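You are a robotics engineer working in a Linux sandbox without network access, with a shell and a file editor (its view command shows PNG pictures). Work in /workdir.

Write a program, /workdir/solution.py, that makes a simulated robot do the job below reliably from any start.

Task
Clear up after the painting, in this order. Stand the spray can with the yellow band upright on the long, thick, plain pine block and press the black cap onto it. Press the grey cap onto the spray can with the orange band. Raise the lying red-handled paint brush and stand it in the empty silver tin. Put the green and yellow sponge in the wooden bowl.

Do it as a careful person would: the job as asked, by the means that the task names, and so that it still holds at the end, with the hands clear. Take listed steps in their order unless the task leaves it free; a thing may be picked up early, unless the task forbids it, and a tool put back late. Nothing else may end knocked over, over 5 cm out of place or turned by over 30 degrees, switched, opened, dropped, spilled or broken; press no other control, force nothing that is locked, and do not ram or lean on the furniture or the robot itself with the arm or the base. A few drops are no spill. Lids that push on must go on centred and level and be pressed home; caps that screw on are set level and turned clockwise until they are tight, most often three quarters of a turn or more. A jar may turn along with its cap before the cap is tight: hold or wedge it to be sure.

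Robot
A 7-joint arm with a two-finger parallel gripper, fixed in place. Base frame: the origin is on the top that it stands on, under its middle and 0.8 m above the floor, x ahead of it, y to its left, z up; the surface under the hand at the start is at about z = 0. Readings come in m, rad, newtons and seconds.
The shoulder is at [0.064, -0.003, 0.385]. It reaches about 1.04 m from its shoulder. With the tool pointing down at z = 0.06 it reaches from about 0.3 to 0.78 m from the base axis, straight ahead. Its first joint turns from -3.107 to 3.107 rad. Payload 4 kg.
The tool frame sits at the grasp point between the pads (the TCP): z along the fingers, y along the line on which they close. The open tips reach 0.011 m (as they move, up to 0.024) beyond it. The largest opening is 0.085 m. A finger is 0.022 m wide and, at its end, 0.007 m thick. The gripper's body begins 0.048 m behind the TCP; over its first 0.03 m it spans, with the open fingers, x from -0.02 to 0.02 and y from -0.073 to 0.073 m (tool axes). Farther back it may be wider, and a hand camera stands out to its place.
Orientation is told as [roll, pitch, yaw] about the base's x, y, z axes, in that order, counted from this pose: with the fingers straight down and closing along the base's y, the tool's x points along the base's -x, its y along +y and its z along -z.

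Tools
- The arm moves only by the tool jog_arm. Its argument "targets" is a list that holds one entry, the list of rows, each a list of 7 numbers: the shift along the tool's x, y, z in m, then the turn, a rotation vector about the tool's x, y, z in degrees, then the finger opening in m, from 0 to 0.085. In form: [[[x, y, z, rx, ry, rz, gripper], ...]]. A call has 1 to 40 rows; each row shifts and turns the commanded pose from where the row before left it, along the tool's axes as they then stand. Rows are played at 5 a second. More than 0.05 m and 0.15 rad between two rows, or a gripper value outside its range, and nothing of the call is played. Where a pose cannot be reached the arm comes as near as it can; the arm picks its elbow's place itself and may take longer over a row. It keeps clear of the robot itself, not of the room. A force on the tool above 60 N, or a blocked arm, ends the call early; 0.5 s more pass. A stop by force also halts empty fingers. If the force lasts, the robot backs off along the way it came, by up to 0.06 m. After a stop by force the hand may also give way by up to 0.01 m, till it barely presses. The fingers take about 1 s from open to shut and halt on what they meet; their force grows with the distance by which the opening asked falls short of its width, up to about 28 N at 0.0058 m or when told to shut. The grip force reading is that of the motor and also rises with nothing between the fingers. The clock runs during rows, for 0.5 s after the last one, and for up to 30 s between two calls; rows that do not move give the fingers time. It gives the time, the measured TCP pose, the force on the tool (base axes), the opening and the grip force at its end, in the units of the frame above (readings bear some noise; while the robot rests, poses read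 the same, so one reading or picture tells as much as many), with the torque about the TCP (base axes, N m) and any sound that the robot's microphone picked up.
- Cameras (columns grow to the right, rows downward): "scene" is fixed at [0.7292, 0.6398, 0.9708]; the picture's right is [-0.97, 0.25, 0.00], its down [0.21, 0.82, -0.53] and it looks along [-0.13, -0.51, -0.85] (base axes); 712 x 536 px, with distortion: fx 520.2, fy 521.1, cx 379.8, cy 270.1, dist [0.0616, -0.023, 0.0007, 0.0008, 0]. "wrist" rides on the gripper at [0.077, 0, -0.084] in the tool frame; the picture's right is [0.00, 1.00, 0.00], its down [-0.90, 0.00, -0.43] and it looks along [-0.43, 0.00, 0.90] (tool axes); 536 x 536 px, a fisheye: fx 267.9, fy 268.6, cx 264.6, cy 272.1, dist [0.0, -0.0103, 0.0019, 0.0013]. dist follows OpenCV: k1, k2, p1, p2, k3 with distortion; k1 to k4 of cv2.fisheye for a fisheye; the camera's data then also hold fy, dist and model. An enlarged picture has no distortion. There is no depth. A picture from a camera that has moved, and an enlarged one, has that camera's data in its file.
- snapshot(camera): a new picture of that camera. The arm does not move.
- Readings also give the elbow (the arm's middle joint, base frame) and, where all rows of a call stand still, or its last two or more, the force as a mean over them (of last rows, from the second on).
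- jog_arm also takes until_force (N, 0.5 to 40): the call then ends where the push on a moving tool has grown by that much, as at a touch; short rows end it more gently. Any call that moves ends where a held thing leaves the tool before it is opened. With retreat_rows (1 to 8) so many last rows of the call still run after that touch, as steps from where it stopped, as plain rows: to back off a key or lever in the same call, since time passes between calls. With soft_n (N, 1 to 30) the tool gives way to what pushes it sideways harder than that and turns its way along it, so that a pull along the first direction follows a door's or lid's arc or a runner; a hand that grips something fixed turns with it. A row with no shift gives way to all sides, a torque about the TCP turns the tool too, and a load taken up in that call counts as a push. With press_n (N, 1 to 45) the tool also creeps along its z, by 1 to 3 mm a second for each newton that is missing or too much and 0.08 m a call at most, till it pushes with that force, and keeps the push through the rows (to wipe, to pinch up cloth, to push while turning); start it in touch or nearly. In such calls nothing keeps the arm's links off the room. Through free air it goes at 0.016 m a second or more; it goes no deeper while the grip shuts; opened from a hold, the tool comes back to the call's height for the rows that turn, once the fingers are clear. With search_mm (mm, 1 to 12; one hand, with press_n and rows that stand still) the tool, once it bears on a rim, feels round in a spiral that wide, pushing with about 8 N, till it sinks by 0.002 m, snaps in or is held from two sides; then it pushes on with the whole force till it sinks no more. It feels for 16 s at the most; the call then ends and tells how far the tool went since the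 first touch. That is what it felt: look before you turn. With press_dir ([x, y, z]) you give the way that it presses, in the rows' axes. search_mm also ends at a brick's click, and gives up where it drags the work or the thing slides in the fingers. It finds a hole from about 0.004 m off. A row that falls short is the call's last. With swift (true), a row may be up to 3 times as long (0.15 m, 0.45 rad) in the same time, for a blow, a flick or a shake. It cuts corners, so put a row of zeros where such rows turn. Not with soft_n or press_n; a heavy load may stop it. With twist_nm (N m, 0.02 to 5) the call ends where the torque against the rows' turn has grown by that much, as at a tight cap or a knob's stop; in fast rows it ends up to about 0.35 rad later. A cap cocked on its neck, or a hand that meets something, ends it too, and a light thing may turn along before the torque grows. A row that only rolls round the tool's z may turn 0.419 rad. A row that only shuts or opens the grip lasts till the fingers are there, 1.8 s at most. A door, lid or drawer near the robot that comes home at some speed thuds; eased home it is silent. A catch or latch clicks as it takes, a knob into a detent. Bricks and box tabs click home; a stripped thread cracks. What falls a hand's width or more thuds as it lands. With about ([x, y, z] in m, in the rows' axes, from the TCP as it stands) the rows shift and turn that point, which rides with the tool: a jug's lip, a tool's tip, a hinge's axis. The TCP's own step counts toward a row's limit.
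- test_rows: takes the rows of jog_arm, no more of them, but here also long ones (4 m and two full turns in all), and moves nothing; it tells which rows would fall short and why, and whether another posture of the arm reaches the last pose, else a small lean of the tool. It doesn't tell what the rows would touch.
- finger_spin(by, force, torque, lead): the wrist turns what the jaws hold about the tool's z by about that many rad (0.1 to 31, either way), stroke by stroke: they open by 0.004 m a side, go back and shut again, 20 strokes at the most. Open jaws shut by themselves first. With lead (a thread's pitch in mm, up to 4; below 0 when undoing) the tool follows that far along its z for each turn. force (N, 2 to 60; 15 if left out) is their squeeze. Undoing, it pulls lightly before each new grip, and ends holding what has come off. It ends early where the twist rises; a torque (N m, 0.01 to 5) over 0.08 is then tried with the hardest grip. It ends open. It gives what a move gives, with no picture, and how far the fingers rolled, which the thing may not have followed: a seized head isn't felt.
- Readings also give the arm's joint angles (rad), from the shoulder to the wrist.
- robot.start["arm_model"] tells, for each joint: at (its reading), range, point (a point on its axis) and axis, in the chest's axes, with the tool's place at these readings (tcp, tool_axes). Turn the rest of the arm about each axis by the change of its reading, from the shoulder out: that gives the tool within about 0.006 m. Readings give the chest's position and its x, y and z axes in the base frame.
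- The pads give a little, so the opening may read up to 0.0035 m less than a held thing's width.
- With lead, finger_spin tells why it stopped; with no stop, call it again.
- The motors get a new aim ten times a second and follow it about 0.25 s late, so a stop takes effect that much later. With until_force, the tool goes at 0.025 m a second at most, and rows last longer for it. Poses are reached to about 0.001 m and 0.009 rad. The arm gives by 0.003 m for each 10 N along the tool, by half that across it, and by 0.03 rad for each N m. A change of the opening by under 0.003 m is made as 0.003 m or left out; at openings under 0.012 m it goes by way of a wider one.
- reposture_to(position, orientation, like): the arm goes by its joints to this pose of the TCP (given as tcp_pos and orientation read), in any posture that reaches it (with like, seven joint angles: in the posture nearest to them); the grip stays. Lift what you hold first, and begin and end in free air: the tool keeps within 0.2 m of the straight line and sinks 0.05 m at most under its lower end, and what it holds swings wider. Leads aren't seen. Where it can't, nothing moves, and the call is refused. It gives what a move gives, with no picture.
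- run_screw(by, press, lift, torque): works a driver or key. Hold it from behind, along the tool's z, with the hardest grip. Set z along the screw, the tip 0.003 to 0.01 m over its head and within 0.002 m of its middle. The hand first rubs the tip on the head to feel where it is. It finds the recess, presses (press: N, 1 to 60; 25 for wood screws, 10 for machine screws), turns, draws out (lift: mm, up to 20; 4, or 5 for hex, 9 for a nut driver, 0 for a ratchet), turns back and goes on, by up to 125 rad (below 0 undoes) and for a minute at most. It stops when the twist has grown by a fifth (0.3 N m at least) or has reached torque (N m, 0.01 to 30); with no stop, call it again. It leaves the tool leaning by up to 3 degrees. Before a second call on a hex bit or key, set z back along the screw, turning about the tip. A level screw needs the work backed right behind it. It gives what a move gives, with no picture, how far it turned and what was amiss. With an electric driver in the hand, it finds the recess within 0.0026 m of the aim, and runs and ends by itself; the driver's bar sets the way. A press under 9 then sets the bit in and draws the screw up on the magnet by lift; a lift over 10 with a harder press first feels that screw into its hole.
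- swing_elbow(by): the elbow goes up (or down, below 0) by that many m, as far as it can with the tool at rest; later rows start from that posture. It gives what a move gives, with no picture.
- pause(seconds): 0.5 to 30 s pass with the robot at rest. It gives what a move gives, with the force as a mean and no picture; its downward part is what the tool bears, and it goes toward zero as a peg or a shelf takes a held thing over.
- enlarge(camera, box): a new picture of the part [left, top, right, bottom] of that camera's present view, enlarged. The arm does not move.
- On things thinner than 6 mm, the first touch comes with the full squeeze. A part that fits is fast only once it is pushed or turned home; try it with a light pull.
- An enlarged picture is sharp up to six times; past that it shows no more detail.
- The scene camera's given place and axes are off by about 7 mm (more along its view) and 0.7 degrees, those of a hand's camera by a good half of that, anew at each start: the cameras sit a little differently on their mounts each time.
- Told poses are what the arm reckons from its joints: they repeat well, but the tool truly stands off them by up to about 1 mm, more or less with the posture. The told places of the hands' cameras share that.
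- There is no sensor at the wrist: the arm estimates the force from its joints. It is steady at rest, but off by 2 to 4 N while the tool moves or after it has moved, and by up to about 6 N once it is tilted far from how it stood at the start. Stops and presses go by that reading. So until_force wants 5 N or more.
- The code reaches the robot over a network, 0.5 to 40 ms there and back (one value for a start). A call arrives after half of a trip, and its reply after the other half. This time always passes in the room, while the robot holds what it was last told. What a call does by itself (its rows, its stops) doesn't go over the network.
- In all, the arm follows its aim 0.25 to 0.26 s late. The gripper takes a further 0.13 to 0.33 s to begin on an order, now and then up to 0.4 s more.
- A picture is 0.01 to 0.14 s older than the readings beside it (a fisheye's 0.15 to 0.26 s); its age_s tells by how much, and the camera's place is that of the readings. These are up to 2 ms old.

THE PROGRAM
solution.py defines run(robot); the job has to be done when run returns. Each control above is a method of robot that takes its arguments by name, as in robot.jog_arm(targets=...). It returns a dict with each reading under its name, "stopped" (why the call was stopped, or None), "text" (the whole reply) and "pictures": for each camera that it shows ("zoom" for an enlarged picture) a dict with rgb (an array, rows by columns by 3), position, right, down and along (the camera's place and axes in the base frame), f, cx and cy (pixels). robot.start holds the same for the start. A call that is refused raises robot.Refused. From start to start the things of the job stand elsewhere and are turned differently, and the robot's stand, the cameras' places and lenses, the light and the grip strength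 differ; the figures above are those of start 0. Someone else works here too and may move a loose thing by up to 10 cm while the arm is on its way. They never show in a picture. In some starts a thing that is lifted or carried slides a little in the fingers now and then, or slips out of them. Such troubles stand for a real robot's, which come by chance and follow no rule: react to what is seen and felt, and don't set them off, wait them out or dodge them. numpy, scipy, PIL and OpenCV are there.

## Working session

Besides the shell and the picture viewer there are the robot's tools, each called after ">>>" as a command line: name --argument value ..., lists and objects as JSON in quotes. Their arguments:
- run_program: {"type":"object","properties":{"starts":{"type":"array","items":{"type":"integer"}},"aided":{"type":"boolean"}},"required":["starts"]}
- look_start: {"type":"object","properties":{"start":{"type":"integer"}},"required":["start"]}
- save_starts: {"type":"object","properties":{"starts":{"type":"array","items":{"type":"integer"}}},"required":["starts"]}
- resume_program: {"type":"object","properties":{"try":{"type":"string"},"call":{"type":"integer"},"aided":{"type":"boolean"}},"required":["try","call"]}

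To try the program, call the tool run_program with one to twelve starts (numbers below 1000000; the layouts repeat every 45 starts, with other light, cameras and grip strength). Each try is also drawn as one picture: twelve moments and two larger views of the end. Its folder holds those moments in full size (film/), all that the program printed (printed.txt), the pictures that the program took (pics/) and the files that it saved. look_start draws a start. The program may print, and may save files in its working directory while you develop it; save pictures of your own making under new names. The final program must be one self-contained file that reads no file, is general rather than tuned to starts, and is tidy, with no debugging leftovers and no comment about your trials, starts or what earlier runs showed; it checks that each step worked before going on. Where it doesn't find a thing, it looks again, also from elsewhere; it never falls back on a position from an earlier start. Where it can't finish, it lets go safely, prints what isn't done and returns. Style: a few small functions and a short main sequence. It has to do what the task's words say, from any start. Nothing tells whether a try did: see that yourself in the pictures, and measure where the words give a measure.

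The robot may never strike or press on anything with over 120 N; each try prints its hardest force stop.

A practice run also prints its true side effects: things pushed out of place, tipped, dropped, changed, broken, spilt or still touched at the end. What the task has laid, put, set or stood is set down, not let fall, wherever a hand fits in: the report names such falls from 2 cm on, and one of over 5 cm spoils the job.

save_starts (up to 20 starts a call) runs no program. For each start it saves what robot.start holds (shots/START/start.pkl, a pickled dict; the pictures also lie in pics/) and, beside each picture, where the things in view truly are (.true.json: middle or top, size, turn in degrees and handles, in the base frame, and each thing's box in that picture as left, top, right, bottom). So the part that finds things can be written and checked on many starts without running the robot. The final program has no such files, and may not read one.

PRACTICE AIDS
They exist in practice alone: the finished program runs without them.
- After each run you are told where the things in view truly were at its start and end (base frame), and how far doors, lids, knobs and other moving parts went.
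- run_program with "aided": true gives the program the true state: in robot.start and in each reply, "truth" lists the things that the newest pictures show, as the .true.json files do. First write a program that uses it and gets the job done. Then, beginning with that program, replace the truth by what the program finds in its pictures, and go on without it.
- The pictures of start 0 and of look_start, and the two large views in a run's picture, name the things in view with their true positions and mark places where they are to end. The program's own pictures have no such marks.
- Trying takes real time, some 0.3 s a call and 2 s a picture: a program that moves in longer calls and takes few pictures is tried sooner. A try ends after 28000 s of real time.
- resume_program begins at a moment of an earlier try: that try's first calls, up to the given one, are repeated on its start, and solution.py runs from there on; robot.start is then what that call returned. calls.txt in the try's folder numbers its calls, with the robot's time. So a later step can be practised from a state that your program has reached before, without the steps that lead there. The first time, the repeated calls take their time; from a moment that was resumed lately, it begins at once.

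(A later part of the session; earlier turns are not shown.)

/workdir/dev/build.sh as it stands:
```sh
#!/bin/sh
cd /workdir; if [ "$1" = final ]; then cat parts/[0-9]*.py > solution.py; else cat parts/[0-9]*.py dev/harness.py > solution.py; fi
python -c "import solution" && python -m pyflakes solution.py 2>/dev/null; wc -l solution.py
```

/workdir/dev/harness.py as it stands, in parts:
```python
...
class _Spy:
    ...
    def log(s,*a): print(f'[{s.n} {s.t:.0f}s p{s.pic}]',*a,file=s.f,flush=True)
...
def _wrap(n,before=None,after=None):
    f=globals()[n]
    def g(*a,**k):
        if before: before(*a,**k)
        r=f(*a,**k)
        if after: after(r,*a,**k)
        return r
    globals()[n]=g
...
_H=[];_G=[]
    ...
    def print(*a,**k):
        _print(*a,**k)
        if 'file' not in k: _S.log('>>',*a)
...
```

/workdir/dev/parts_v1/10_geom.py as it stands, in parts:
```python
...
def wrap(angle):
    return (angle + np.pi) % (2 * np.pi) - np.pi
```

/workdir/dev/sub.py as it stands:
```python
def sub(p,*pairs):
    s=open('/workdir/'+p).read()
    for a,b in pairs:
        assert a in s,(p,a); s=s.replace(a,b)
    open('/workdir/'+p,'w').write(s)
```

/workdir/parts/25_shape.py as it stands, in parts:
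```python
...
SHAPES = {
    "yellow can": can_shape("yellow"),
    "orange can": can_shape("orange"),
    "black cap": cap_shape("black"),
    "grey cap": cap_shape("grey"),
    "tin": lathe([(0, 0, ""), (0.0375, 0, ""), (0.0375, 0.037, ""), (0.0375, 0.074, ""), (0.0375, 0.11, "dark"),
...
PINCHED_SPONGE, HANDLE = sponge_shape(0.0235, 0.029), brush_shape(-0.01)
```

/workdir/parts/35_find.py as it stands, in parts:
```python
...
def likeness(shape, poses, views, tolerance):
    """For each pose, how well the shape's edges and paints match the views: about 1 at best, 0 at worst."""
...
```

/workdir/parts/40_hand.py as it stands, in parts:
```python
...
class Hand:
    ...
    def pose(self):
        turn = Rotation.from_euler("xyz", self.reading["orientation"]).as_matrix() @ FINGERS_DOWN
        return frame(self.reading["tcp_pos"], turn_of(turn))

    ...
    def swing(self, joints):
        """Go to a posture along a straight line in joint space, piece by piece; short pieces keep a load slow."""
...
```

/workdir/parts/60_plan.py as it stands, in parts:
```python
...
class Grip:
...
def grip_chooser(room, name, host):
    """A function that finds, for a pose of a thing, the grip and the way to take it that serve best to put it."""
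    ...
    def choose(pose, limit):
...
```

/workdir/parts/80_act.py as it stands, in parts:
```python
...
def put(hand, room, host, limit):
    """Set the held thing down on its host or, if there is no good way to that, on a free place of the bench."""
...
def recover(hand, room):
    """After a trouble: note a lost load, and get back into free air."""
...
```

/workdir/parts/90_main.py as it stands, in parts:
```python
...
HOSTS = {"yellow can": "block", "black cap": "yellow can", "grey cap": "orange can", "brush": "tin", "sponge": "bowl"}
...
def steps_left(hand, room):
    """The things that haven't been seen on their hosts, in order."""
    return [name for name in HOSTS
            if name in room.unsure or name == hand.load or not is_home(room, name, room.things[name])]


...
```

```bash
cd /workdir && cat parts/60_plan* parts/70_look*
```

```text
# ---------------------------------------------------------------- grips, seats and plans

# The straight drops with which the hand may come down to take each kind of thing, and to put it on its host.
RISES = {"can": ([0.1], [0.02]), "cap": ([0.06], [0.045]), "brush": ([0.04], [0.12]),
         "sponge": ([0.05], [0.055, 0.035, 0.02])}
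RAKE = 0.04  # the opening with which the finger tips draw a soft thing over the bench


@dataclass
class Grip:
    """A way to hold a thing: its price, the tool's pose in the thing's frame, the thing's width there, and the
    openings that take it, hold it and let it go."""
    price: float
    pose: np.ndarray
    width: float
    taking: float = OPEN
    holding: float = 0.0
    leaving: float = OPEN


def kind(name):
    return name.split()[-1]


def spins(count):
    return [frame(turn=angle * UP) for angle in np.arange(count) * 2 * np.pi / count]


def low_grip(x, tilt, opening, spare):
    """Tool pose over x whose finger tips, at this opening, are `spare` above the ground."""
    reach = tip_reach(opening)
    height = reach * np.cos(tilt) + 0.011 * abs(np.sin(tilt)) + spare
    return aim((x - (reach - 0.012) * np.sin(tilt), 0, height), 0, tilt)


def rests(name):
    """The ways in which a thing may lie on the bench: as it should, and as it may have fallen."""
    height = SHAPES[name].height
    flipped = frame(height * UP, (np.pi, 0, 0))
    on_side = frame((-height / 2, 0, 0.033), (0, np.pi / 2, 0))
    on_edge = frame((0, height / 2, 0.031), (np.pi / 2, 0, 0))
    return [np.eye(4)] + {"can": [on_side], "cap": [on_side, flipped], "sponge": [flipped, on_edge]}.get(kind(name), [])


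def grips_for(name):
    if kind(name) == "can":
        return [Grip(0.5 * abs(tilt - 1.2) + price, aim((-0.005, 0, 0.105), 0, tilt) @ roll, 0.066)
                for price, roll in zip((0, 0.8), spins(2)) for tilt in (1.2, 1.05, 1.4, 1.75, 2.05)]
    if kind(name) == "cap":
        return [Grip(min(4 * abs(tilt), 1.1) + 0.1 * abs(tilt), aim(0.026 * UP, 0, tilt) @ frame((0, 0, -0.005)), 0.066)
                for tilt in (0, 0.1, 0.25, 0.45, 0.8, -0.7, 1.1, -1.1, 2.3, -2.3, 2.05, 2.55, -2.55)]
    if name == "brush":
        return [Grip(0.6 * abs(tilt - 0.1), low_grip(-0.035, tilt, 0.023, 0.002) @ roll, 0.024, 0.055, 0, 0.07)
                for tilt in (0, 0.2, 0.4, -0.2, 0.6, -0.45, 0.8, -0.7) for roll in spins(2)]
    return [Grip(0.3 * tilt, np.linalg.inv(rest) @ low_grip(-0.018 * tilt, tilt, squeezed, 0.005) @ roll,
                 squeezed + 0.001, squeezed + 0.035, squeezed, squeezed + 0.023)
            for rest, squeezed in zip(rests(name), (0.045, 0.045, 0.022))
            for tilt in (0.5, 0.25, 0, 0.75, 1.0) for roll in spins(2)]


def seats_for(name):
    """The poses, each with a price, that a thing may end in, in the frame of what takes it."""
    if kind(name) == "can":
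        seats = [(20 * abs(x), (x, 0, 0.038), np.eye(4)) for x in (0, 0.03, -0.03)]
    elif kind(name) == "cap":
        seats = [(0, (0, 0, 0.147), np.eye(4))]
    elif name == "brush":
        seats = [(0, (0, 0, 0.113), frame((-0.0085, 0, 0), (0, np.pi / 2, 0)))]
    else:
        seats = [(abs(tilt) + price, (0, 0, 0.018 + 0.03 * abs(tilt)), frame(turn=(0, tilt, 0)) @ rest)
                 for price, rest in zip((0, 0, 1), rests(name)) for tilt in (0, -0.25, 0.25, -0.5)]
    return [(price, frame(place) @ spin @ lean) for price, place, lean in seats for spin in spins(24)]


def free_places(room, name):
    """Poses, each with a price, on bare stretches of the bench that are in easy reach and well off its edge."""
    arm, shape = room.arm, SHAPES[name]
    others = np.vstack([room.clutter.data] + [room.skin(other) for other in room.things if other != name])
    others = cKDTree(others[others[:, 2] < 0.3, :2])
    spots = [spot for spot in grid_of(0.8, 0.04) if 0.42 < arm.radius(spot) < 0.66]
    twins, goals = spins(shape.symmetry or 2), []
    for rank, rest in enumerate(rests(name)):
        footprint, places = thinned(carry(rest, shape.skin) * [1, 1, 0], 0.03), []
        turns = np.arange(12) * np.pi / 6 if not shape.symmetry else np.array([0, 0.6, -0.6])
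        for spot, turn in itertools.product(spots, turns):
            pose = frame(spot, (arm.heading(spot) + turn) * UP)
            outline = carry(pose, footprint)
            margin = others.query(outline[:, :2])[0].min()
            if margin > 0.02 and room.bench.query(spot + 1.3 * (outline - spot))[0].max() < 0.03:
                off_bench = np.mean(room.bench.query(spot + grid_of(0.15, 0.05))[0] > 0.04)
                places.append((rank + 0.03 * abs(wrap(turn)) + 1.5 * np.exp(-margin / 0.07) + 2 * off_bench, pose @ rest))
        goals += sorted(places, key=lambda place: place[0])[:48]
    return [(price, pose @ twin) for price, pose in goals for twin in twins]


def goals_for(room, name, host):
    """Where a thing may go: onto its host or, with none, onto the bench."""
    return [(price, room.things[host] @ seat) for price, seat in seats_for(name)] if host else free_places(room, name)


def way_to_put(room, name, held, grip, host, goals, joints, limit=np.inf):
    """The best way to one of the goals for a thing that is held so, with the arm now in this posture."""
    poses = [(price, goal @ np.linalg.inv(held)) for price, goal in goals]
    rises = RISES[kind(name)][1] if host else [0.02]
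    return room.way_to(poses, rises, room.gauge(grip.leaving, name, held, host), limit, joints)


def grip_chooser(room, name, host):
    """A function that finds, for a pose of a thing, the grip and the way to take it that serve best to put it."""
    grips, goals = grips_for(name), goals_for(room, name, host)

    def put_after(grip, joints, limit):
        return way_to_put(room, name, np.linalg.inv(grip.pose), grip, host, goals, joints, limit)

    @functools.cache
    def easiest_put(index):
        return put_after(grips[index], None, np.inf)

    def choose(pose, limit):
        best = None
        for index, grip in enumerate(grips):
            poses = [(grip.price, pose @ spin @ grip.pose) for spin in spins(SHAPES[name].symmetry or 24)]
            way = room.way_to(poses, RISES[kind(name)][0], room.gauge(grip.taking, name), limit - 0.3)
            if way and easiest_put(index) and way.cost + easiest_put(index).cost < limit:
                if onward := put_after(grip, way.end, limit - way.cost):
                    best, limit = (grip, way), way.cost + onward.cost
        return best

    return choose


def plan_draw(room, name, choose, limit):
    """The way onto a soft thing and the shift that draws it to where it can be taken; None if there is none."""
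    arm, pose = room.arm, room.things[name]
    top, heading = room.skin(name).mean(0) * [1, 1, 2], arm.heading(pose[:3, 3])
    presses = [(0.3 * tilt, frame(top, (heading + turn) * UP) @ low_grip(0, tilt, RAKE, -0.006))
               for tilt in (0.3, 0.5, 0.7, 0.9, 1.1) for turn in (0, 0.3, -0.3, 0.6, -0.6)]
    gauge = room.gauge(RAKE, name)
    while way := room.way_to(presses, [0.03], gauge):
        drawing = room.gauge(RAKE, name, np.linalg.inv(way.pose) @ pose)
        for shift in sorted(grid_of(0.33, 0.04), key=np.linalg.norm)[1:]:
            nearer = arm.radius(top + shift) < arm.radius(top) - 0.5 * np.linalg.norm(shift)
            path = nearer and arm.follow(way.end, shifted(way.pose, shift))
            lift = path and drawing(path).min() > 0.005 and arm.follow(path[-1], shifted(way.pose, shift + 0.1 * UP))
            if lift and gauge(lift).min() > 0.01 and choose(shifted(pose, shift), limit):
                return way, shift * (1 + 0.01 / np.linalg.norm(shift))
        presses = [press for press in presses if press[1] is not way.pose]
    return None


# ---------------------------------------------------------------- looking round

# Look-outs for the hand camera: heading from the scene's middle, radius, height, and the tool's own heading and tilt.
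STATIONS = [(0.05, 0.4, 0.5, -1.3, 1.5), (0.1, 0.54, 0.49, 0, 1.2), (-0.15, 0.42, 0.4, -0.6, 0.35),
            (-0.55, 0.4, 0.42, -0.5, 0.45), (-0.4, 0.68, 0.3, 0, 0.9), (0, 0.7, 0.3, 0, 0.9), (0.4, 0.7, 0.3, 0, 0.8),
            (0.8, 0.66, 0.3, 0, 0.7), (0.3, 0.38, 0.4, 0.4, 0.25), (0.8, 0.38, 0.4, 0, 0.25)]
STEREO = [frame((-0.04, side, -0.019)) for side in (0.045, -0.045)]
# How far each kind of thing may settle on its host, along and about the base's axes.
PLAY = {"can": [0.01, 0.01, 0, 0, 0, 0], "cap": [0.004, 0.004, 0.005, 0.08, 0.08, 0],
        "brush": [0.012, 0.012, 0.003, 0.2, 0.2, 0.3], "sponge": [0.008, 0.008, 0.005, 0.15, 0.15, 0.2]}


def travel(hand, room, joints):
    route = room.route(hand.joints, joints, room.gauge(hand.opening))
    if not route:
        raise Trouble("no clear way for the arm")
    for posture in route:
        hand.swing(posture)


def visit(hand, room, pose, beside=()):
    """Take the empty hand to a pose if it is well clear there and at the steps `beside` it; tells whether it did."""
    postures = [room.arm.postures(pose @ step)[:1] for step in (np.eye(4), *beside)]
    gauge = room.gauge(hand.opening)
    is_clear = all(postures) and gauge(np.vstack(postures)).min() > 0.035
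    route = is_clear and room.route(hand.joints, postures[0][0], gauge)
    for posture in route or ():
        hand.swing(posture)
    return bool(route)


def tour(hand, room):
    """Go round the look-outs, and yield the tool's pose at each."""
    for turn, radius, height, yaw, tilt in STATIONS:
        heading = room.arm.heading(room.middle) + turn
        pose = aim(room.arm.polar(heading, radius, height), heading + yaw, tilt)
        if visit(hand, room, pose, STEREO):
            yield pose


def vantages(hand, room, middle):
    """Yield where the hand is, if that is near a spot, and then at up to three places that give a view of it."""
    if np.linalg.norm(hand.pose[:3, 3] - middle) < 0.3:
        yield
    poses = [aim(middle, room.arm.heading(middle) + turn, tilt) @ frame((0, 0, -distance))
             for turn in np.arange(-2, 2.1, 0.5) for tilt in (0.3, 0.6, 0.9, 1.15) for distance in (0.2, 0.3)]
    seen = [hand.pose]
    for pose in sorted(poses, key=lambda pose: np.dot(gap(pose, hand.pose), (3, 1))):
        if len(seen) < 4 and all(gap(pose, other)[0] > 0.12 for other in seen) and visit(hand, room, pose):
            seen.append(pose)
            yield


def open_spots(room, name, middle, radius):
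    """Spots of the bench round a middle that no other known thing covers."""
    spots = middle * [1, 1, 0] + grid_of(radius, 0.01)
    others = [room.skin(other) for other in room.things if other != name and other not in room.unsure]
    others = np.vstack([stand_points(room.arm)] + [skin for skin in others if skin[:, 2].min() < 0.01])
    return spots[cKDTree(others[:, :2]).query(spots[:, :2])[0] > 0.02]


def clutter_points(room, view, cloud):
    """The stereo points of a view that are near enough to trust and don't belong to a known thing."""
    points = carry(view.pose, cloud)
    points = points[np.linalg.norm(cloud, axis=1) < np.where(points[:, 2] > 0.07, 0.9, 0.68)]
    for skin in map(room.skin, room.things):
        near = cKDTree(skin).query(points, distance_upper_bound=0.07)[0] < 0.07
        points = points[~near | (view.sample(view.past(skin).mask, points, False) > 0)]
    return points


def survey(hand, room):
    """Tour the look-outs, calibrate the cameras, map the obstacles and find the things."""
    views, clouds = [], []

    def remap():
        room.map(np.vstack([clutter_points(room, view, cloud) for view, cloud in zip(views, clouds)]))

    for pose in tour(hand, room):
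        triple = hand.look(["wrist"])
        for step in STEREO:
            hand.jog(pose @ step)
            triple += hand.look(["wrist"])
        views.append(triple[0])
        clouds.append(surface(*triple))
        remap()
    views += hand.look(["scene"])
    calibrate(views, room.middle)
    room.things = find_all(views, open_spots(room, None, room.middle, 0.75))
    room.unsure -= set(room.things)
    remap()


def best_on_bench(room, name, views, middle, radius):
    spots = open_spots(room, name, middle, radius)
    return likeliest(search(SHAPES[name], rest, views, spots, 2)[0] for rest in rests(name))


def best_on_host(room, name, host, views):
    shape = HANDLE if name == "brush" else SHAPES[name]
    seats = np.array([seat for _, seat in goals_for(room, name, host)])
    seats = seats[np.argsort(-likeness(shape, seats, views, 0.006))[:4]]
    return likeliest(refine(shape, seat, views, PLAY[kind(name)], doubt=0.02) for seat in seats)


def best_nearby(room, name, views):
    """The likeliest pose of a thing near its last one, with its score: on its host, as it was left, or fallen."""
    shape, last, host = SHAPES[name], room.things[name], HOSTS.get(name)
    pose, score = last, 0
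    if host in room.things and np.linalg.norm((last - room.things[host])[:2, 3]) < 0.15:
        pose, score = best_on_host(room, name, host, views)
    if score > SURE:
        return pose, score
    stayed, there = slide(shape, last, views)
    return likeliest([(pose, score), (stayed, there + 0.03), best_on_bench(room, name, views, last[:3, 3], 0.2)])


def find_again(hand, room, name):
    """Look for a thing where it was last, from several sides, and then all over the bench."""
    views, pose, score = [], None, 0
    for _ in vantages(hand, room, room.skin(name).mean(0)) if name in room.things else ():
        views += hand.look()
        pose, score = best_nearby(room, name, views)
        if score > SURE and (len(views) > 2 or gap(pose, room.things[name])[0] < 0.03):
            break
    if score < (FOUND + SURE) / 2 and not (score > FOUND and is_home(room, name, pose)):
        views = [hand.look(["wrist"])[0] for _ in tour(hand, room)] + hand.look(["scene"])
        pose, score = likeliest([(pose, score), best_on_bench(room, name, views, room.middle, 0.75)])
    if score < FOUND:
        raise Trouble(f"the {name} is nowhere to be seen", weight=4)
    room.things[name] = pose
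    room.unsure.discard(name)


def follow_load(hand, views):
    """Note how the thing in the hand has slid or swung between the pads."""
    shape, tool = PINCHED_SPONGE if hand.load == "sponge" else SHAPES[hand.load], hand.pose
    before = likeness(shape, (tool @ hand.held)[None], views, 0.0015)[0]
    pose, score = likeliest(refine(shape, tool @ hand.held, views, size * np.array([0.004, 0, 0.004, 0, 0.05, 0]),
                                   pivot=tool, doubt=0.12) for size in (1, 4))
    if score > max(0.22, before + 0.015):
        hand.held = np.linalg.inv(tool) @ pose


def follow_thing(room, name, views):
    """Bring a resting thing's pose up to date; raises a Trouble if its place is in view but empty."""
    shape, last = SHAPES[name], room.things[name]
    shown = [view.sample(view.mask, room.skin(name), False).mean() for view in views]
    pose, score = slide(shape, last, views)
    if score < SURE and max(shown) > 0.4:
        rest = shifted(last, -last[:3, 3] * [1, 1, 0])
        other, likeness_there = search(shape, rest, views, open_spots(room, name, last[:3, 3], 0.14), 2)[0]
        if likeness_there > max(FOUND, score + 0.08):
            pose, score = other, likeness_there
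    if score > FOUND and (shown[0] > 0.3 or gap(pose, last)[0] > 0.006):
        room.things[name] = pose
    if score < 0.22 and max(shown) > 0.7:
        room.unsure.add(name)
        raise Trouble(f"the {name} isn't where it was")


def watch(hand, room, name):
    """Look at what the hand holds and at the thing that it is heading for."""
    views = hand.look()
    hand.check()
    if hand.load:
        follow_load(hand, views)
        views = [view.past(carry(hand.pose @ hand.held, SHAPES[hand.load].skin)) for view in views]
    if name:
        follow_thing(room, name, views)
```

```bash
cd /workdir && cat parts/80_act* parts/90_main* dev/harness.py
```

```text
# ---------------------------------------------------------------- handling

def keep_watch(hand, room, target, way, wanted):
    """Look, and raise a Trouble if the tool's last pose as now known, `wanted()`, is no longer that of the way."""
    watch(hand, room, target)
    if np.any(np.greater(gap(wanted(), way.pose), (0.015, 0.2))):
        raise Trouble("things have moved", weight=0.5)


def close_in(hand, room, target, way, stops, wanted):
    """Go down a way, looking at the target and correcting the aim at each stop."""
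    for stop in stops:
        for _ in range(3):
            goal = shifted(wanted(), stop)
            if hand.jog(goal, until_force=9) or gap(hand.pose, goal)[0] > 0.01:
                if not hand.load or hand.holds():
                    room.blocked.append(way.pose)
                raise Trouble(hand.reading["stopped"] or "the hand fell short")
            keep_watch(hand, room, target, way, wanted)
            if np.all(np.less(gap(hand.pose, shifted(wanted(), stop)), (0.003, 0.05))):
                break
        hand.trail.append(hand.pose)


def reach_for(hand, room, name, way, opening, stops):
    """Bring the empty hand down a way to a thing; returns the way's last pose, corrected for where the thing is."""
    relative = np.linalg.inv(room.things[name]) @ way.pose
    travel(hand, room, way.top)
    hand.fingers(opening)
    close_in(hand, room, name, way, stops, lambda: room.things[name] @ relative)
    return room.things[name] @ relative


def take(hand, room, name, grip, way):
    reach_for(hand, room, name, way, grip.taking, way.stops)
    hand.fingers(grip.holding)
    if not hand.holds() or abs(hand.opening - grip.width) > 0.007:
        hand.fingers(grip.taking)
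        room.unsure.add(name)
        raise Trouble("the fingers missed it")
    hand.load, hand.held, hand.grip = name, np.linalg.inv(grip.pose), grip
    room.snapped.discard(name)
    hand.trail = [shifted(hand.pose, LOW * UP)]
    hand.back_out()
    watch(hand, room, None)


def draw(hand, room, name, way, shift):
    """Draw a soft thing over the bench under the finger tips."""
    pose = reach_for(hand, room, name, way, RAKE, way.stops[:-1])
    hand.trail = [shifted(pose, shift + 0.1 * UP)]
    room.things[name] = shifted(room.things[name], shift)
    room.unsure.add(name)
    for goal in (pose, shifted(pose, shift)):
        hand.jog(goal, pace=0.007, until_force=15)
        hand.check()
    hand.back_out()


def fetch(hand, room, name, host, limit):
    """Take a thing with a grip that serves to put it on its host or, failing that, to lay it more handily."""
    choose = grip_chooser(room, name, host)
    if plan := choose(room.things[name], limit):
        take(hand, room, name, *plan)
    elif name == "sponge" and (plan := plan_draw(room, name, choose, limit)):
        draw(hand, room, name, *plan)
    elif plan := grip_chooser(room, name, None)(room.things[name], limit + 1.5):
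        take(hand, room, name, *plan)
    else:
        room.unsure.add(name)
        raise Trouble("no way to take it", weight=2)


def bring(hand, room, host, way, wanted):
    """Carry the load to the second stop of a way, with an eye on it and on the host."""
    gauge, load = room.gauge(hand.opening, hand.load, hand.held), carry(hand.held, SHAPES[hand.load].skin)
    route = room.low_route(hand.joints, way.second, gauge, load)
    if not route:
        room.blocked.append(way.pose)
        raise Trouble("no clear way for the arm")
    for left, posture in zip(range(len(route), 0, -1), route):
        hand.swing(posture)
        if left % 2 == 0:
            keep_watch(hand, room, host, way, wanted)
    hand.trail = [shifted(way.pose, way.stops[0])]


def press_home(hand):
    """Push the held cap down, a little at a time, until it snaps on; then ease off."""
    for _ in range(24):
        if "snap" in str(hand.reading.get("heard")) or hand.reading["ft_force"][2] > 48:
            break
        hand.jog(shifted(hand.pose, -0.0015 * UP))
    snapped = "snap" in str(hand.reading.get("heard"))
    hand.jog(shifted(hand.pose, max(hand.reading["ft_force"][2] - 3, 0) / 3300 * UP))
    if not snapped:
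        raise Trouble("it didn't snap on", weight=2)


def let_go(hand, room, pose):
    """Open the fingers on a thing that should now be at this pose, and back away."""
    room.things[hand.load] = pose
    room.unsure.add(hand.load)
    hand.load = hand.held = None
    hand.fingers(hand.grip.leaving)
    hand.back_out()


def put(hand, room, host, limit):
    """Set the held thing down on its host or, if there is no good way to that, on a free place of the bench."""
    name, holding = hand.load, (hand.load, hand.held, hand.grip)
    way = host and way_to_put(room, *holding, host, goals_for(room, name, host), hand.joints, limit)
    if not way:
        host, way = None, way_to_put(room, *holding, None, free_places(room, name), hand.joints)
    if not way:
        raise Trouble("no way to put it down", weight=4)
    seat = np.linalg.inv(room.things.get(host, np.eye(4))) @ way.pose @ hand.held

    def wanted():
        return room.things.get(host, np.eye(4)) @ seat @ np.linalg.inv(hand.held)

    bring(hand, room, host, way, wanted)
    close_in(hand, room, host, way, way.stops[1:-1], wanted)
    hand.jog(shifted(wanted(), -0.006 * UP), pace=0.0015, until_force=6)
    short, is_capping = gap(hand.pose, wanted())[0], host and kind(name) == "cap"
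    if is_capping and hand.holds() and abs(short - 0.03) < 0.006:
        hand.held = hand.held @ rests(name)[2]
        raise Trouble("it is upside down")
    if short > 0.02 or not hand.holds():
        raise Trouble("it didn't come down to its place")
    if is_capping:
        press_home(hand)
        room.snapped.add(name)
    let_go(hand, room, wanted() @ hand.held)


def note_loss(hand, room):
    """Mark a lost load, and its host if that is near, to be looked for, and plan to rise clear of them."""
    name, below = hand.load, hand.pose[:3, 3] * [1, 1, 0]
    if np.linalg.norm(room.things[HOSTS[name]][:2, 3] - below[:2]) < 0.15:
        room.unsure.add(HOSTS[name])
    room.things[name] = frame(below)
    room.unsure.add(name)
    hand.load = hand.held = None
    gauge = room.gauge(hand.opening, name)
    for rise in () if hand.trail and hand.trail[0][2, 3] > hand.pose[2, 3] + 0.04 else (0.12, 0.08, 0.04):
        path = room.arm.follow(hand.joints, shifted(hand.pose, rise * UP))
        if path and gauge(path).min() > 0.005:
            hand.trail = [shifted(hand.pose, rise * UP)]
            break


def recover(hand, room):
    """After a trouble: note a lost load, and get back into free air."""
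    for _ in range(4):
        try:
            hand.reading = hand.robot.pause(seconds=1)
            if hand.load and not hand.holds():
                note_loss(hand, room)
            hand.back_out()
            return
        except Trouble as trouble:
            print(f"backing out: {trouble}")
    hand.trail = []


# ---------------------------------------------------------------- the job

# Each thing with its host, in the order of the job.
HOSTS = {"yellow can": "block", "black cap": "yellow can", "grey cap": "orange can", "brush": "tin", "sponge": "bowl"}
# Where the middle of each kind of thing belongs in the frame of its host, and how far it may be off.
HOMES = {"can": ((0, 0, 0.128), (0.068, 0.015, 0.01)), "cap": ((0, 0, 0.173), (0.025, 0.025, 0.015)),
         "brush": ((0, 0, 0.11), (0.04, 0.04, 0.025)), "sponge": ((0, 0, 0.04), (0.04, 0.04, 0.025))}
TRIES = 12


def is_home(room, name, pose):
    """Whether a thing at this pose is on its host; a cap must also have snapped on."""
    if HOSTS.get(name) not in room.things or (kind(name) == "cap" and name not in room.snapped):
        return False
    middle = carry(np.linalg.inv(room.things[HOSTS[name]]) @ pose, SHAPES[name].height / 2 * UP)
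    place, leeway = HOMES[kind(name)]
    return bool(np.all(np.abs(middle - place) < leeway))


def steps_left(hand, room):
    """The things that haven't been seen on their hosts, in order."""
    return [name for name in HOSTS
            if name in room.unsure or name == hand.load or not is_home(room, name, room.things[name])]


def advance(hand, room, name, limit):
    """Do what comes next to get a thing onto its host; `limit` is the highest price that a plan may have."""
    host = HOSTS[name]
    if hand.load:
        put(hand, room, host if hand.load == name and host not in room.unsure else None, limit)
    elif host in room.unsure or name in room.unsure:
        find_again(hand, room, host if host in room.unsure else name)
    elif room.things[host][2, 2] < 0.9:
        raise Trouble(f"the {host} has fallen over", weight=TRIES)
    else:
        fetch(hand, room, name, host, limit)


def run(robot):
    hand = Hand(robot)
    room = Room(hand.arm, robot.start["pictures"]["scene"])
    survey(hand, room)
    tries = dict.fromkeys(HOSTS, 0.0)
    while name := next((name for name in steps_left(hand, room) if tries[name] < TRIES), None):
        try:
            advance(hand, room, name, 4 + 0.5 * tries[name])
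            tries[name] += 0.2
        except Trouble as trouble:
            print(f"{name}: {trouble}")
            tries[name] += trouble.weight
            recover(hand, room)
    for name in steps_left(hand, room):
        print(f"not done: {name} to {HOSTS[name]}")


import pickle as _pk,time as _tm
_N={'black spray paint can':'yellow can','gray primer spray can':'orange can','pine offcut':'block','paint brush':'brush','brush tin':'tin','sponge':'sponge','wooden candy bowl':'bowl'}
class _Spy:
    def __init__(s,r): s.r=r;s.start=r.start;s.Refused=r.Refused;s.truth=[];s.n=0;s.t=0;s.f=open('log.txt','w');s.looks=[];s.pic=0;s.seen={}
    def log(s,*a): print(f'[{s.n} {s.t:.0f}s p{s.pic}]',*a,file=s.f,flush=True)
    def __getattr__(s,k):
        def f(**kw):
            try: v=getattr(s.r,k)(**kw)
            except s.Refused as e: s.log('REFUSED',k,np.round(kw.get('like',0),2),str(e)[:150]);raise
            s.n+=1;s.t=v.get('time',s.t)
            if k=='snapshot':
                s.pic+=1
                if kw['camera']=='wrist': s.truth=[]
                s.truth=s.truth+(v.get('truth') or [])
            if v.get('stopped') or v.get('heard'): s.log(k,'STOP',v.get('stopped'),'HEARD',v.get('heard'),np.round(v['ft_force'],1),np.round(v['tcp_pos'],4),v['opening'])
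            return v
        return f
def _err(name,pose):
    c=carry(pose,SHAPES[name].height/2*UP);T=[t for t in _S.truth if _N.get(t['name'])==name or (t['name']=='lid' and 'cap' in name)]
    if not T: return f'at {np.round(c,3)}'
    t=min(T,key=lambda t:np.linalg.norm(c-t['centre']));return f'err {np.round((c-t["centre"])*1e3,1)}'
def _wrap(n,before=None,after=None):
    f=globals()[n]
    def g(*a,**k):
        if before: before(*a,**k)
        r=f(*a,**k)
        if after: after(r,*a,**k)
        return r
    globals()[n]=g
def _pack(v): return dict(rgb=cv2.imencode('.png',v.rgb)[1],mask=cv2.imencode('.png',v.mask)[1],told=v.told,focal=v.focal,centre=v.centre,fisheye=v.fisheye,dist=v.dist,fix=v.camera.fix,bench=v.camera.bench)
def _keep(what,name,pose,views,**k):
    with open('looks.pkl','ab') as f: _pk.dump(dict(what=what,name=name,pose=pose,views=[_pack(v) for v in views],truth=_S.truth,tool=_H[0].pose,opening=_H[0].opening,n=_S.n,**k),f)
_H=[];_G=[]
def _sc(name,pose,views): return '/'.join(f'{likeness(SHAPES[name],pose[None],V,0.0015)[0]:.2f}' for V in [views]+[[v] for v in views[-2:]])+' shown '+'/'.join(f'{v.sample(v.mask,carry(pose,SHAPES[name].skin),False).mean():.1f}' for v in views[-2:])
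_wrap('follow_thing',lambda room,name,views:_keep('thing',name,room.things[name],views),lambda r,room,name,views:_S.log('  thing',name,_sc(name,room.things[name],views),_err(name,room.things[name])))
def _fl(r,hand,views):
    d=hand.held@hand.grip.pose;_S.log('  load',hand.load,_sc(hand.load,hand.pose@hand.held,views),_err(hand.load,hand.pose@hand.held),'slid',np.round(d[[0,2],3]*1e3),round(turn_of(d)[1],2),round(hand.opening,4),hand.reading['grasp_force'])
_wrap('follow_load',lambda hand,views:_keep('load',hand.load,hand.pose@hand.held,views),_fl)
_look=Hand.look
def _lk(s,*a):
    v=_look(s,*a);_G[:]=(_G+v)[-2:];return v
Hand.look=_lk
def _fa(r,hand,room,name): _keep('again',name,room.things[name],_G);_S.log('found',name,_sc(name,room.things[name],_G),_err(name,room.things[name]),np.round(room.things[name][2,:3],2))
_wrap('find_again',lambda hand,room,name:_S.log('find_again',name),_fa)
_wrap('take',lambda hand,room,name,grip,way:_S.log('TAKE',name,'grip',[i for i,x in enumerate(grips_for(name)) if np.allclose(x.pose,grip.pose)],round(way.cost,2),np.round(way.end,2),np.round(way.stops[0],2)))
_wrap('draw',lambda hand,room,name,way,shift:_S.log('DRAW',np.round(shift,2)))
_wrap('close_in',lambda hand,room,target,way,stops,wanted:hand.load and _S.log('PUT',hand.load,target,round(way.cost,2),np.round(way.end,2),np.round(way.stops[0],2)))
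_wrap('let_go',lambda hand,room,pose:_S.log('let go',np.round(hand.pose[:3,3],4),np.round(hand.reading['ft_force'],1),hand.opening,np.round((hand.pose@hand.held)[:3,3],4)))
_wrap('recover',lambda hand,room:_S.log('RECOVER',np.round(hand.pose[:3,3],3)))
_wrap('visit',None,lambda r,hand,room,pose,beside=():beside and not r and _S.log('skipped station',np.round(pose[:3,3],2)))
def _sv(r,hand,room):
    _S.log('survey',{n:np.round(p[:2,3],3).tolist() for n,p in room.things.items()},room.unsure,f'cpu {_tm.process_time():.0f}')
    _pk.dump(dict(things=room.things,clutter=room.clutter.data,bench=room.bench.data,cams={k:(c.fix,c.bench) for k,c in hand.cameras.items()},start={k:v for k,v in _S.start.items() if k!='pictures'},middle=room.middle),open('room.pkl','wb'))
_wrap('survey',lambda hand,room:_H.append(hand),_sv)
_wrap('calibrate',None,lambda r,views,middle:_keep('survey',None,middle,views))
_run=run;_print=print
def run(robot):
    global _S,print
    _S=_Spy(robot)
    def print(*a,**k):
        _print(*a,**k)
        if 'file' not in k: _S.log('>>',*a)
    _run(_S);_S.log('end',f'cpu {_tm.process_time():.0f}')
```

```bash
cd /workdir/dev && cat plan6.py plan5.py sub.py && ls ../runs | tail -50
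```

```text
from plan5 import *
def one(a):
    run,n,k,seed=a;R,D=room_of(run);rng=np.random.default_rng(seed)
    for m in HOSTS:
        if m==n: break
        R.things[m]=R.things[HOSTS[m]]@seats_for(m)[0][1]
    a,b=R.things[n][:3,3],R.things[HOSTS[n]][:3,3];P=np.vstack([R.clutter.data]+[R.skin(o) for o in R.things if o!=n]);T=cKDTree(P[P[:,2]<.1])
    while True:
        c=(a+rng.uniform()*(b-a)+rng.normal(0,.06,3))*[1,1,0];p=frame(c,rng.uniform(0,6.28)*UP)@rests(n)[k];R.things[n]=p
        if T.query(R.skin(n))[0].min()>0.008 and R.bench.query(c)[0]<.04: break
    return f'{run[4:]} {n} rest{k} r={R.arm.radius(c):.2f}: '+step(R,n)
if __name__=='__main__':
    runs=['018_start0','019_start47','019_start61','019_start77','019_start87','019_start101']
    J=[(r,n,k,i*7+j) for j,(n,k) in enumerate(eval(sys.argv[1])) for i,r in enumerate(runs)]
    for o in Pool(2).imap(one,J): print(o,flush=True)
exec(open('/workdir/dev/lib.py').read())
from multiprocessing import Pool
cv2.setNumThreads(1)
def carry_plan(R,n,h,g,a,lim=4):
    held=np.linalg.inv(g.pose);b=h and way_to_put(R,n,held,g,h,goals_for(R,n,h),a.end,lim)
    if not b: h=None;b=way_to_put(R,n,held,g,None,free_places(R,n),a.end)
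    q=R.arm.follow(a.end,shifted(a.pose,LOW*UP))[-1];load=carry(held,SHAPES[n].skin);t=time.time();fb=[]
    R.route=lambda *x:(fb.append(1),Room.route(R,*x))[1]
    r=R.low_route(q,b.second,R.gauge(g.width,n,held),load)
    z=[round(100*carry(R.arm.forward(x)[0],load)[:,2].min()) for x in r] if r else None
    return b,h,held,f'{a.cost:.1f}+{b.cost:.1f} {"RRT" if fb else ""}{z} {time.time()-t:.0f}s '
def step(R,n):
    o='';t=time.time()
    for k in range(4):
        h=HOSTS[n];ch=grip_chooser(R,n,h);B=ch(R.things[n],4)
        if not B and n=='sponge':
            d=plan_draw(R,n,ch,4)
            if d: R.things[n]=shifted(R.things[n],d[1]);o+=f'draw{np.linalg.norm(d[1]):.2f} ';continue
        if not B: B=grip_chooser(R,n,None)(R.things[n],5.5);o+='stage '
        if not B: o+='NONE';break
        g,a=B;gi=[i for i,x in enumerate(grips_for(n)) if np.allclose(x.pose,g.pose)][0]
        b,h,held,txt=carry_plan(R,n,h,g,a);o+=f'g{gi} '+txt;R.things[n]=b.pose@held
        if h: break
        o+=f'up{R.things[n][2,2]:.0f} '
    return o+f'T{time.time()-t:.0f}'
def one(run):
    R,D=room_of(run);return run+''.join(f'\n   {n}: '+step(R,n) for n in HOSTS)
if __name__=='__main__':
    for o in Pool(2).imap(one,sys.argv[1:]): print(o,flush=True)
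def sub(p,*pairs):
    s=open('/workdir/'+p).read()
    for a,b in pairs:
        assert a in s,(p,a); s=s.replace(a,b)
    open('/workdir/'+p,'w').write(s)
004_start0
005_start0
006_start0
007_start0
008_start0
009_start0
010_start0
011_start0
012_start1
012_start10
012_start22
013_start10
013_start22
013_start41
014_start0
014_start10
014_start13
014_start18
014_start2
014_start22
014_start41
014_start44
015_start2
016_start0
016_start10
016_start13
016_start18
016_start22
016_start41
016_start44
017_start42
018_start0
019_start101
019_start47
019_start55
019_start61
019_start77
019_start87
```

```bash
cd /workdir/dev && python - <<'E'
from sub import sub
sub('parts/60_plan.py',
("""                places.append((rank + 0.03 * abs(wrap(turn)) + 1.5 * np.exp(-margin / 0.07) + 2 * off_bench, pose @ rest))
""","""                price = 2.5 * rank + 0.03 * abs(wrap(turn)) + 1.5 * np.exp(-margin / 0.07) + 2 * off_bench
                places.append((price, pose @ rest))
"""),("    def choose(pose, limit):","    def choose(pose, limit=np.inf):"))
sub('parts/80_act.py',("grip_chooser(room, name, None)(room.things[name], limit + 1.5)","grip_chooser(room, name, None)(room.things[name])"))
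sub('parts/70_look.py',("""    for posture in route or ():
        hand.swing(posture)
    return bool(route)
""","""    try:
        for posture in route or ():
            hand.swing(posture)
    except Trouble as trouble:
        print(f"looking round: {trouble}")
        return False
    return bool(route)
"""))
sub('parts/90_main.py',("""def run(robot):""","""def give_up(hand, room):
    \"\"\"Set down what the hand still holds, and tell what isn't done.\"\"\"
    for _ in range(3):
        try:
            if hand.load:
                put(hand, room, None, np.inf)
        except Trouble as trouble:
            print(f"setting down: {trouble}")
            recover(hand, room)
    for name in steps_left(hand, room):
        print(f"not done: {name} to {HOSTS[name]}")


def run(robot):"""),("""            recover(hand, room)
    for name in steps_left(hand, room):
        print(f"not done: {name} to {HOSTS[name]}")
""" if False else """            tries[name] += trouble.weight
            recover(hand, room)
    for name in steps_left(hand, room):
        print(f"not done: {name} to {HOSTS[name]}")
""","""            tries[name] += trouble.weight
            recover(hand, room)
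    wind_up(hand, room)
"""),("def give_up","def wind_up"))
sub('dev/plan5.py',("(R.things[n],5.5)","(R.things[n])"))
sub('dev/harness.py',("_wrap('recover'","_wrap('bring',lambda hand,room,host,way,wanted:_S.log('BRING',hand.load,host,round(way.cost,2),np.round(way.pose[:3,3],3)))\n_wrap('note_loss',lambda hand,room:_S.log('LOST',hand.load,np.round(hand.pose[:3,3],3)))\n_wrap('recover'"),
("likeness(SHAPES[name],pose[None]","likeness(HANDLE if name=='brush' and abs(pose[2,0])>.8 and not _H[0].load else SHAPES[name],pose[None]"))
E
cd /workdir && dev/build.sh && cd dev && time python plan6.py "[('black cap',2),('grey cap',2)]"
```

```text
1513 solution.py
start0 black cap rest2 r=0.46: stage g9 1.9+4.1 [4, 7, 7, 7] 1s up0 g4 1.6+0.9 [4, 12, 20, 28, 28] 1s T6
start47 black cap rest2 r=0.31: stage g11 1.8+3.9 RRT[9, 64, 7] 2s up0 g7 1.5+1.0 [4, 8, 19, 23, 28] 1s T7
start61 black cap rest2 r=0.35: stage g8 2.1+3.8 RRT[12, 37, 7] 3s up0 stage g10 1.5+3.5 [7] 0s up0 g6 1.6+1.2 [3, 3, 7, 11, 19, 28] 1s T12
start77 black cap rest2 r=0.62: stage g9 1.7+4.0 [8, 12, 16, 15, 11, 7] 1s up0 stage g9 1.6+3.4 [7] 0s up0 stage g9 1.6+3.4 [7] 0s up0 stage g9 1.6+3.4 [7] 0s up0 T16
start87 black cap rest2 r=0.40: stage g11 1.6+3.6 [3, 4, 4, 7] 1s up-0 g6 1.4+0.9 [3, 7, 11, 19, 28] 1s T5
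start101 black cap rest2 r=0.39: stage g11 1.6+3.9 [12, 8, 4, 4, 7] 2s up0 stage g6 2.7+1.8 RRT[40, 28] 2s T9
start0 grey cap rest2 r=0.35: stage NONET1
start47 grey cap rest2 r=0.29: stage g11 1.7+4.0 [4, 4, 8, 7] 1s up0 g6 1.4+1.4 [4, 4, 8, 12, 16, 24] 2s T7
start61 grey cap rest2 r=0.49: stage g11 1.8+4.1 [4, 4, 3, 3, 7] 3s up0 stage g8 1.5+3.3 [7] 0s up0 stage g8 1.5+3.3 [7] 0s up0 stage g8 1.5+3.3 [7] 0s up0 T19
start77 grey cap rest2 r=0.37: stage g11 1.5+4.0 [4, 4, 7] 2s up0 stage g8 1.5+3.3 [7] 0s up0 stage g8 1.5+3.3 [7] 0s up0 stage g8 1.5+3.3 [7] 0s up0 T18
start87 grey cap rest2 r=0.40: stage g11 1.7+3.5 [3, 3, 4, 4, 7] 1s up-0 g4 1.5+0.9 [3, 3, 7, 15, 23, 27, 24] 1s T5
start101 grey cap rest2 r=0.38: stage g11 1.5+3.9 [3, 4, 8, 4, 4, 7] 2s up0 g6 2.7+1.1 [12, 20, 24] 1s T5
real	0m56.107s
user	1m49.157s
sys	0m0.619s
```

```bash
cd /workdir/dev && python - <<'E'
from sub import sub
sub('parts/60_plan.py',
("""                price = 2.5 * rank + 0.03 * abs(wrap(turn)) + 1.5 * np.exp(-margin / 0.07) + 2 * off_bench
                places.append((price, pose @ rest))
""","""                awkward = 2.5 * rank + 0.03 * abs(wrap(turn)) + 0.5 * abs(rest[0, 2] * np.cos(turn))
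                places.append((awkward + 1.5 * np.exp(-margin / 0.07) + 2 * off_bench, pose @ rest))
"""))
E
cd /workdir && dev/build.sh && cd dev && time python plan6.py "[('black cap',2),('grey cap',2),('grey cap',1)]"
```

```text
1513 solution.py
start0 black cap rest2 r=0.46: stage g9 1.9+4.1 [4, 7, 7, 7] 1s up0 g4 1.6+0.9 [4, 12, 20, 28, 28] 1s T6
start47 black cap rest2 r=0.31: stage g9 1.8+4.1 RRT[6, 35, 7] 2s up0 g7 1.5+1.1 [4, 8, 20, 24, 28] 1s T8
start61 black cap rest2 r=0.35: stage g11 1.7+4.5 RRT[6, 60, 5] 3s up0 g5 1.9+1.2 [3, 3, 3, 7, 15, 23, 28] 1s T9
start77 black cap rest2 r=0.62: stage g9 1.7+4.1 [4, 3, 7] 1s up0 g5 1.5+1.0 [8, 16, 23, 28] 1s T7
start87 black cap rest2 r=0.40: stage g9 1.7+3.7 [4, 4, 4, 7] 2s up0 g6 1.4+0.9 [3, 7, 11, 23, 28] 1s T6
start101 black cap rest2 r=0.39: stage g9 1.7+4.0 [4, 3, 3, 7] 1s up0 g5 1.6+1.0 [4, 8, 16, 23, 28] 1s T6
start0 grey cap rest2 r=0.35: stage NONET1
start47 grey cap rest2 r=0.29: stage g9 1.8+4.2 RRT[15, 26, 7] 3s up0 g5 1.6+1.0 [4, 4, 4, 4, 7, 19, 24] 1s T10
start61 grey cap rest2 r=0.49: stage g11 1.8+4.4 [4, 3, 3, 5] 1s up0 g5 1.9+1.1 [3, 7, 12, 20, 23, 24] 1s T9
start77 grey cap rest2 r=0.37: stage g9 1.7+4.3 RRT[32, 7] 4s up0 g4 1.6+1.1 [3, 7, 15, 19, 19, 24] 1s T10
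start87 grey cap rest2 r=0.40: stage g9 1.7+3.6 [4, 4, 4, 4, 7] 2s up0 g6 1.4+1.0 [7, 15, 19, 19, 24] 1s T7
start101 grey cap rest2 r=0.38: stage g9 1.8+4.0 [4, 3, 3, 7] 1s up0 g4 1.6+0.9 [11, 20, 24] 1s T6
start0 grey cap rest1 r=0.33: stage g10 1.7+4.0 [3, 7] 1s up0 stage g10 1.7+3.9 [7] 0s up0 stage g10 1.7+3.9 [7] 0s up0 stage g10 1.7+3.9 [7] 0s up0 T19
start47 grey cap rest1 r=0.46: stage g10 2.3+3.8 [4, 8, 8, 4, 4, 4, 4, 7] 2s up0 g5 1.5+1.0 [4, 4, 4, 8, 15, 24] 1s T7
start61 grey cap rest1 r=0.41: stage g10 1.7+3.8 [3, 7] 0s up0 stage g10 1.6+3.7 [7] 0s up0 stage g10 1.6+3.7 [7] 0s up0 stage g10 1.6+3.7 [7] 0s up0 T18
start77 grey cap rest1 r=0.43: g4 1.8+0.8 [7, 15, 23, 24] 1s T2
start87 grey cap rest1 r=0.46: g5 1.5+1.1 [4, 8, 16, 24] 1s T2
start101 grey cap rest1 r=0.43: g4 1.5+0.9 [7, 15, 24] 1s T1
real	1m9.630s
user	2m13.335s
sys	0m0.854s
```

>>> run_program --starts '[47,55]' --aided true

```text
start 47: the program ran to its end; ended at 661 s after 532 calls; force stops 0; side effects: none; picture: runs/020_start47/film.png
truly, at the start (base frame, m): black spray paint can middle [0.722, 0.6, 0.089], turned 40.0 degrees; pine offcut middle [0.297, 0.283, 0.019], turned 164.0 degrees; gray primer spray can middle [0.509, 0.008, 0.089], turned -79.0 degrees; paint brush middle [0.542, 0.34, 0.008], turned 119.0 degrees; brush tin middle [1.052, 0.078, 0.055], turned 96.0 degrees; sponge middle [0.767, 0.265, 0.016]; wooden candy bowl middle [0.426, -0.266, 0.031], turned -18.0 degrees; front clamp handle middle [0.169, -0.166, 0.24], turned to -0.0 degrees (shut -288.0, open 3600.0); lid middle [0.368, -0.028, 0.026], turned -135.0 degrees; rear clamp handle middle [0.458, -0.3, 0.24], turned to -0.0 degrees (shut -288.0, open 3600.0); lid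 middle [0.297, 0.057, 0.026], turned -135.0 degrees; handscrew jaw middle [0.235, -0.252, 0.236], slid to -0.0 (shut -0.004, open 0.05); wooden handscrew clamp middle [0.297, -0.319, 0.236], turned -135.0 degrees; wood shavings middle [0.216, -0.275, 0.264], turned -131.0 degrees; wood shavings middle [0.232, -0.291, 0.265], turned -129.0 degrees; wood shavings middle [0.306, -0.338, 0.264], turned -128.0 degrees
truly, at the end (base frame, m): black spray paint can middle [0.299, 0.282, 0.127], turned 99.0 degrees; pine offcut middle [0.297, 0.283, 0.019], turned 164.0 degrees; gray primer spray can middle [0.509, 0.006, 0.089], turned -79.0 degrees; paint brush middle [1.05, 0.079, 0.114], turned 0.0 degrees; brush tin middle [1.052, 0.078, 0.055], turned 96.0 degrees; sponge middle [0.425, -0.268, 0.041]; wooden candy bowl middle [0.426, -0.265, 0.031], turned -18.0 degrees; lid middle [0.509, 0.006, 0.173], turned -116.0 degrees; front clamp handle middle [0.169, -0.166, 0.24], turned to -0.0 degrees (shut -288.0, open 3600.0); handscrew jaw middle [0.235, -0.252, 0.236], slid to -0.0 (shut -0.004, open 0.05); wood shavings middle [0.216, -0.275, 0.264], turned -131.0 degrees; wooden handscrew clamp middle [0.297, -0.319, 0.236], turned -135.0 degrees; wood shavings middle [0.232, -0.291, 0.265], turned -129.0 degrees; lid middle [0.299, 0.282, 0.211], turned -139.0 degrees; wood shavings middle [0.205, -0.3, 0.265], turned -116.0 degrees; rear clamp handle middle [0.458, -0.3, 0.24], turned to -0.0 degrees (shut -288.0, open 3600.0)
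truly, parts that move: front clamp handle turns from -288 (shut) to 3600 (open) degrees: -0 at the start, -0 to -0 on the way, -0 at the end; rear clamp handle turns from -288 (shut) to 3600 (open) degrees: -0 at the start, -0 to -0 on the way, -0 at the end; handscrew jaw slides from -4 (shut) to 50 (open) mm: -0 at the start, -0 to -0 on the way, -0 at the end; paint cupboard door turns from 0 (shut) to 110 (open) degrees: 0 at the start, 0 to 0 on the way, 0 at the end; shop light switch turns from -25 (shut) to 25 (open) degrees: 25 at the start, 25 to 25 on the way, 25 at the end; marking drawer slides from 0 (shut) to 360 (open) mm: 0 at the start, 0 to 0 on the way, 0 at the end; sanding drawer slides from 0 (shut) to 360 (open) mm: 0 at the start, 0 to 0 on the way, 0 at the end

start 55: the program ran to its end; ended at 563 s after 463 calls; force stops 0; side effects: none; picture: runs/020_start55/film.png
truly, at the start (base frame, m): black spray paint can middle [0.554, 0.642, 0.089], turned 106.0 degrees; pine offcut middle [0.375, 0.359, 0.019], turned 92.0 degrees; gray primer spray can middle [0.613, -0.001, 0.089], turned 120.0 degrees; paint brush middle [0.501, 0.457, 0.008], turned -51.0 degrees; brush tin middle [0.707, 0.221, 0.055], turned -127.0 degrees; sponge middle [0.653, 0.52, 0.016]; wooden candy bowl middle [0.444, -0.089, 0.031], turned 48.0 degrees; front clamp handle middle [0.275, -0.06, 0.24], turned to -0.0 degrees (shut -288.0, open 3600.0); handscrew jaw middle [0.341, -0.146, 0.236], slid to -0.0 (shut -0.004, open 0.05); wood shavings middle [0.322, -0.169, 0.264], turned -131.0 degrees; wood shavings middle [0.338, -0.184, 0.265], turned -129.0 degrees; wooden handscrew clamp middle [0.403, -0.213, 0.236], turned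 -135.0 degrees; wood shavings middle [0.311, -0.193, 0.265], turned -116.0 degrees; rear clamp handle middle [0.564, -0.194, 0.24], turned to -0.0 degrees (shut -288.0, open 3600.0); wood shavings middle [0.292, -0.212, 0.264], turned -131.0 degrees; wood shavings middle [0.311, -0.226, 0.265], turned -114.0 degrees
truly, at the end (base frame, m): black spray paint can middle [0.377, 0.358, 0.127], turned 65.0 degrees; pine offcut middle [0.375, 0.359, 0.019], turned 92.0 degrees; gray primer spray can middle [0.611, -0.002, 0.089], turned 120.0 degrees; paint brush middle [0.684, 0.216, 0.106], turned 13.0 degrees; brush tin middle [0.707, 0.221, 0.055], turned -127.0 degrees; sponge middle [0.444, -0.09, 0.04]; wooden candy bowl middle [0.445, -0.087, 0.031], turned 48.0 degrees; lid middle [0.611, -0.002, 0.173], turned -149.0 degrees; rear clamp handle middle [0.561, -0.2, 0.24], turned to -0.0 degrees (shut -288.0, open 3600.0); wooden handscrew clamp middle [0.4, -0.219, 0.236], turned -135.0 degrees; handscrew jaw middle [0.338, -0.151, 0.236], slid to -0.0 (shut -0.004, open 0.05); front clamp handle middle [0.273, -0.066, 0.24], turned to -0.0 degrees (shut -288.0, open 3600.0); wood shavings middle [0.41, -0.237, 0.264], turned -128.0 degrees; wood shavings middle [0.336, -0.19, 0.265], turned -129.0 degrees; wood shavings middle [0.319, -0.175, 0.264], turned -131.0 degrees; thin twist bit middle [0.764, -0.014, 0.058], turned -135.0 degrees
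truly, parts that move: front clamp handle turns from -288 (shut) to 3600 (open) degrees: -0 at the start, -0 to -0 on the way, -0 at the end; handscrew jaw slides from -4 (shut) to 50 (open) mm: -0 at the start, -0 to -0 on the way, -0 at the end; rear clamp handle turns from -288 (shut) to 3600 (open) degrees: -0 at the start, -0 to -0 on the way, -0 at the end; shop light switch turns from -25 (shut) to 25 (open) degrees: 25 at the start, 25 to 25 on the way, 25 at the end; paint cupboard door turns from 0 (shut) to 110 (open) degrees: 0 at the start, 0 to 0 on the way, 0 at the end; sanding drawer slides from 0 (shut) to 360 (open) mm: 0 at the start, 0 to 0 on the way, 0 at the end
brush: the held thing left the tool; the commanded pose is now the measured one
```

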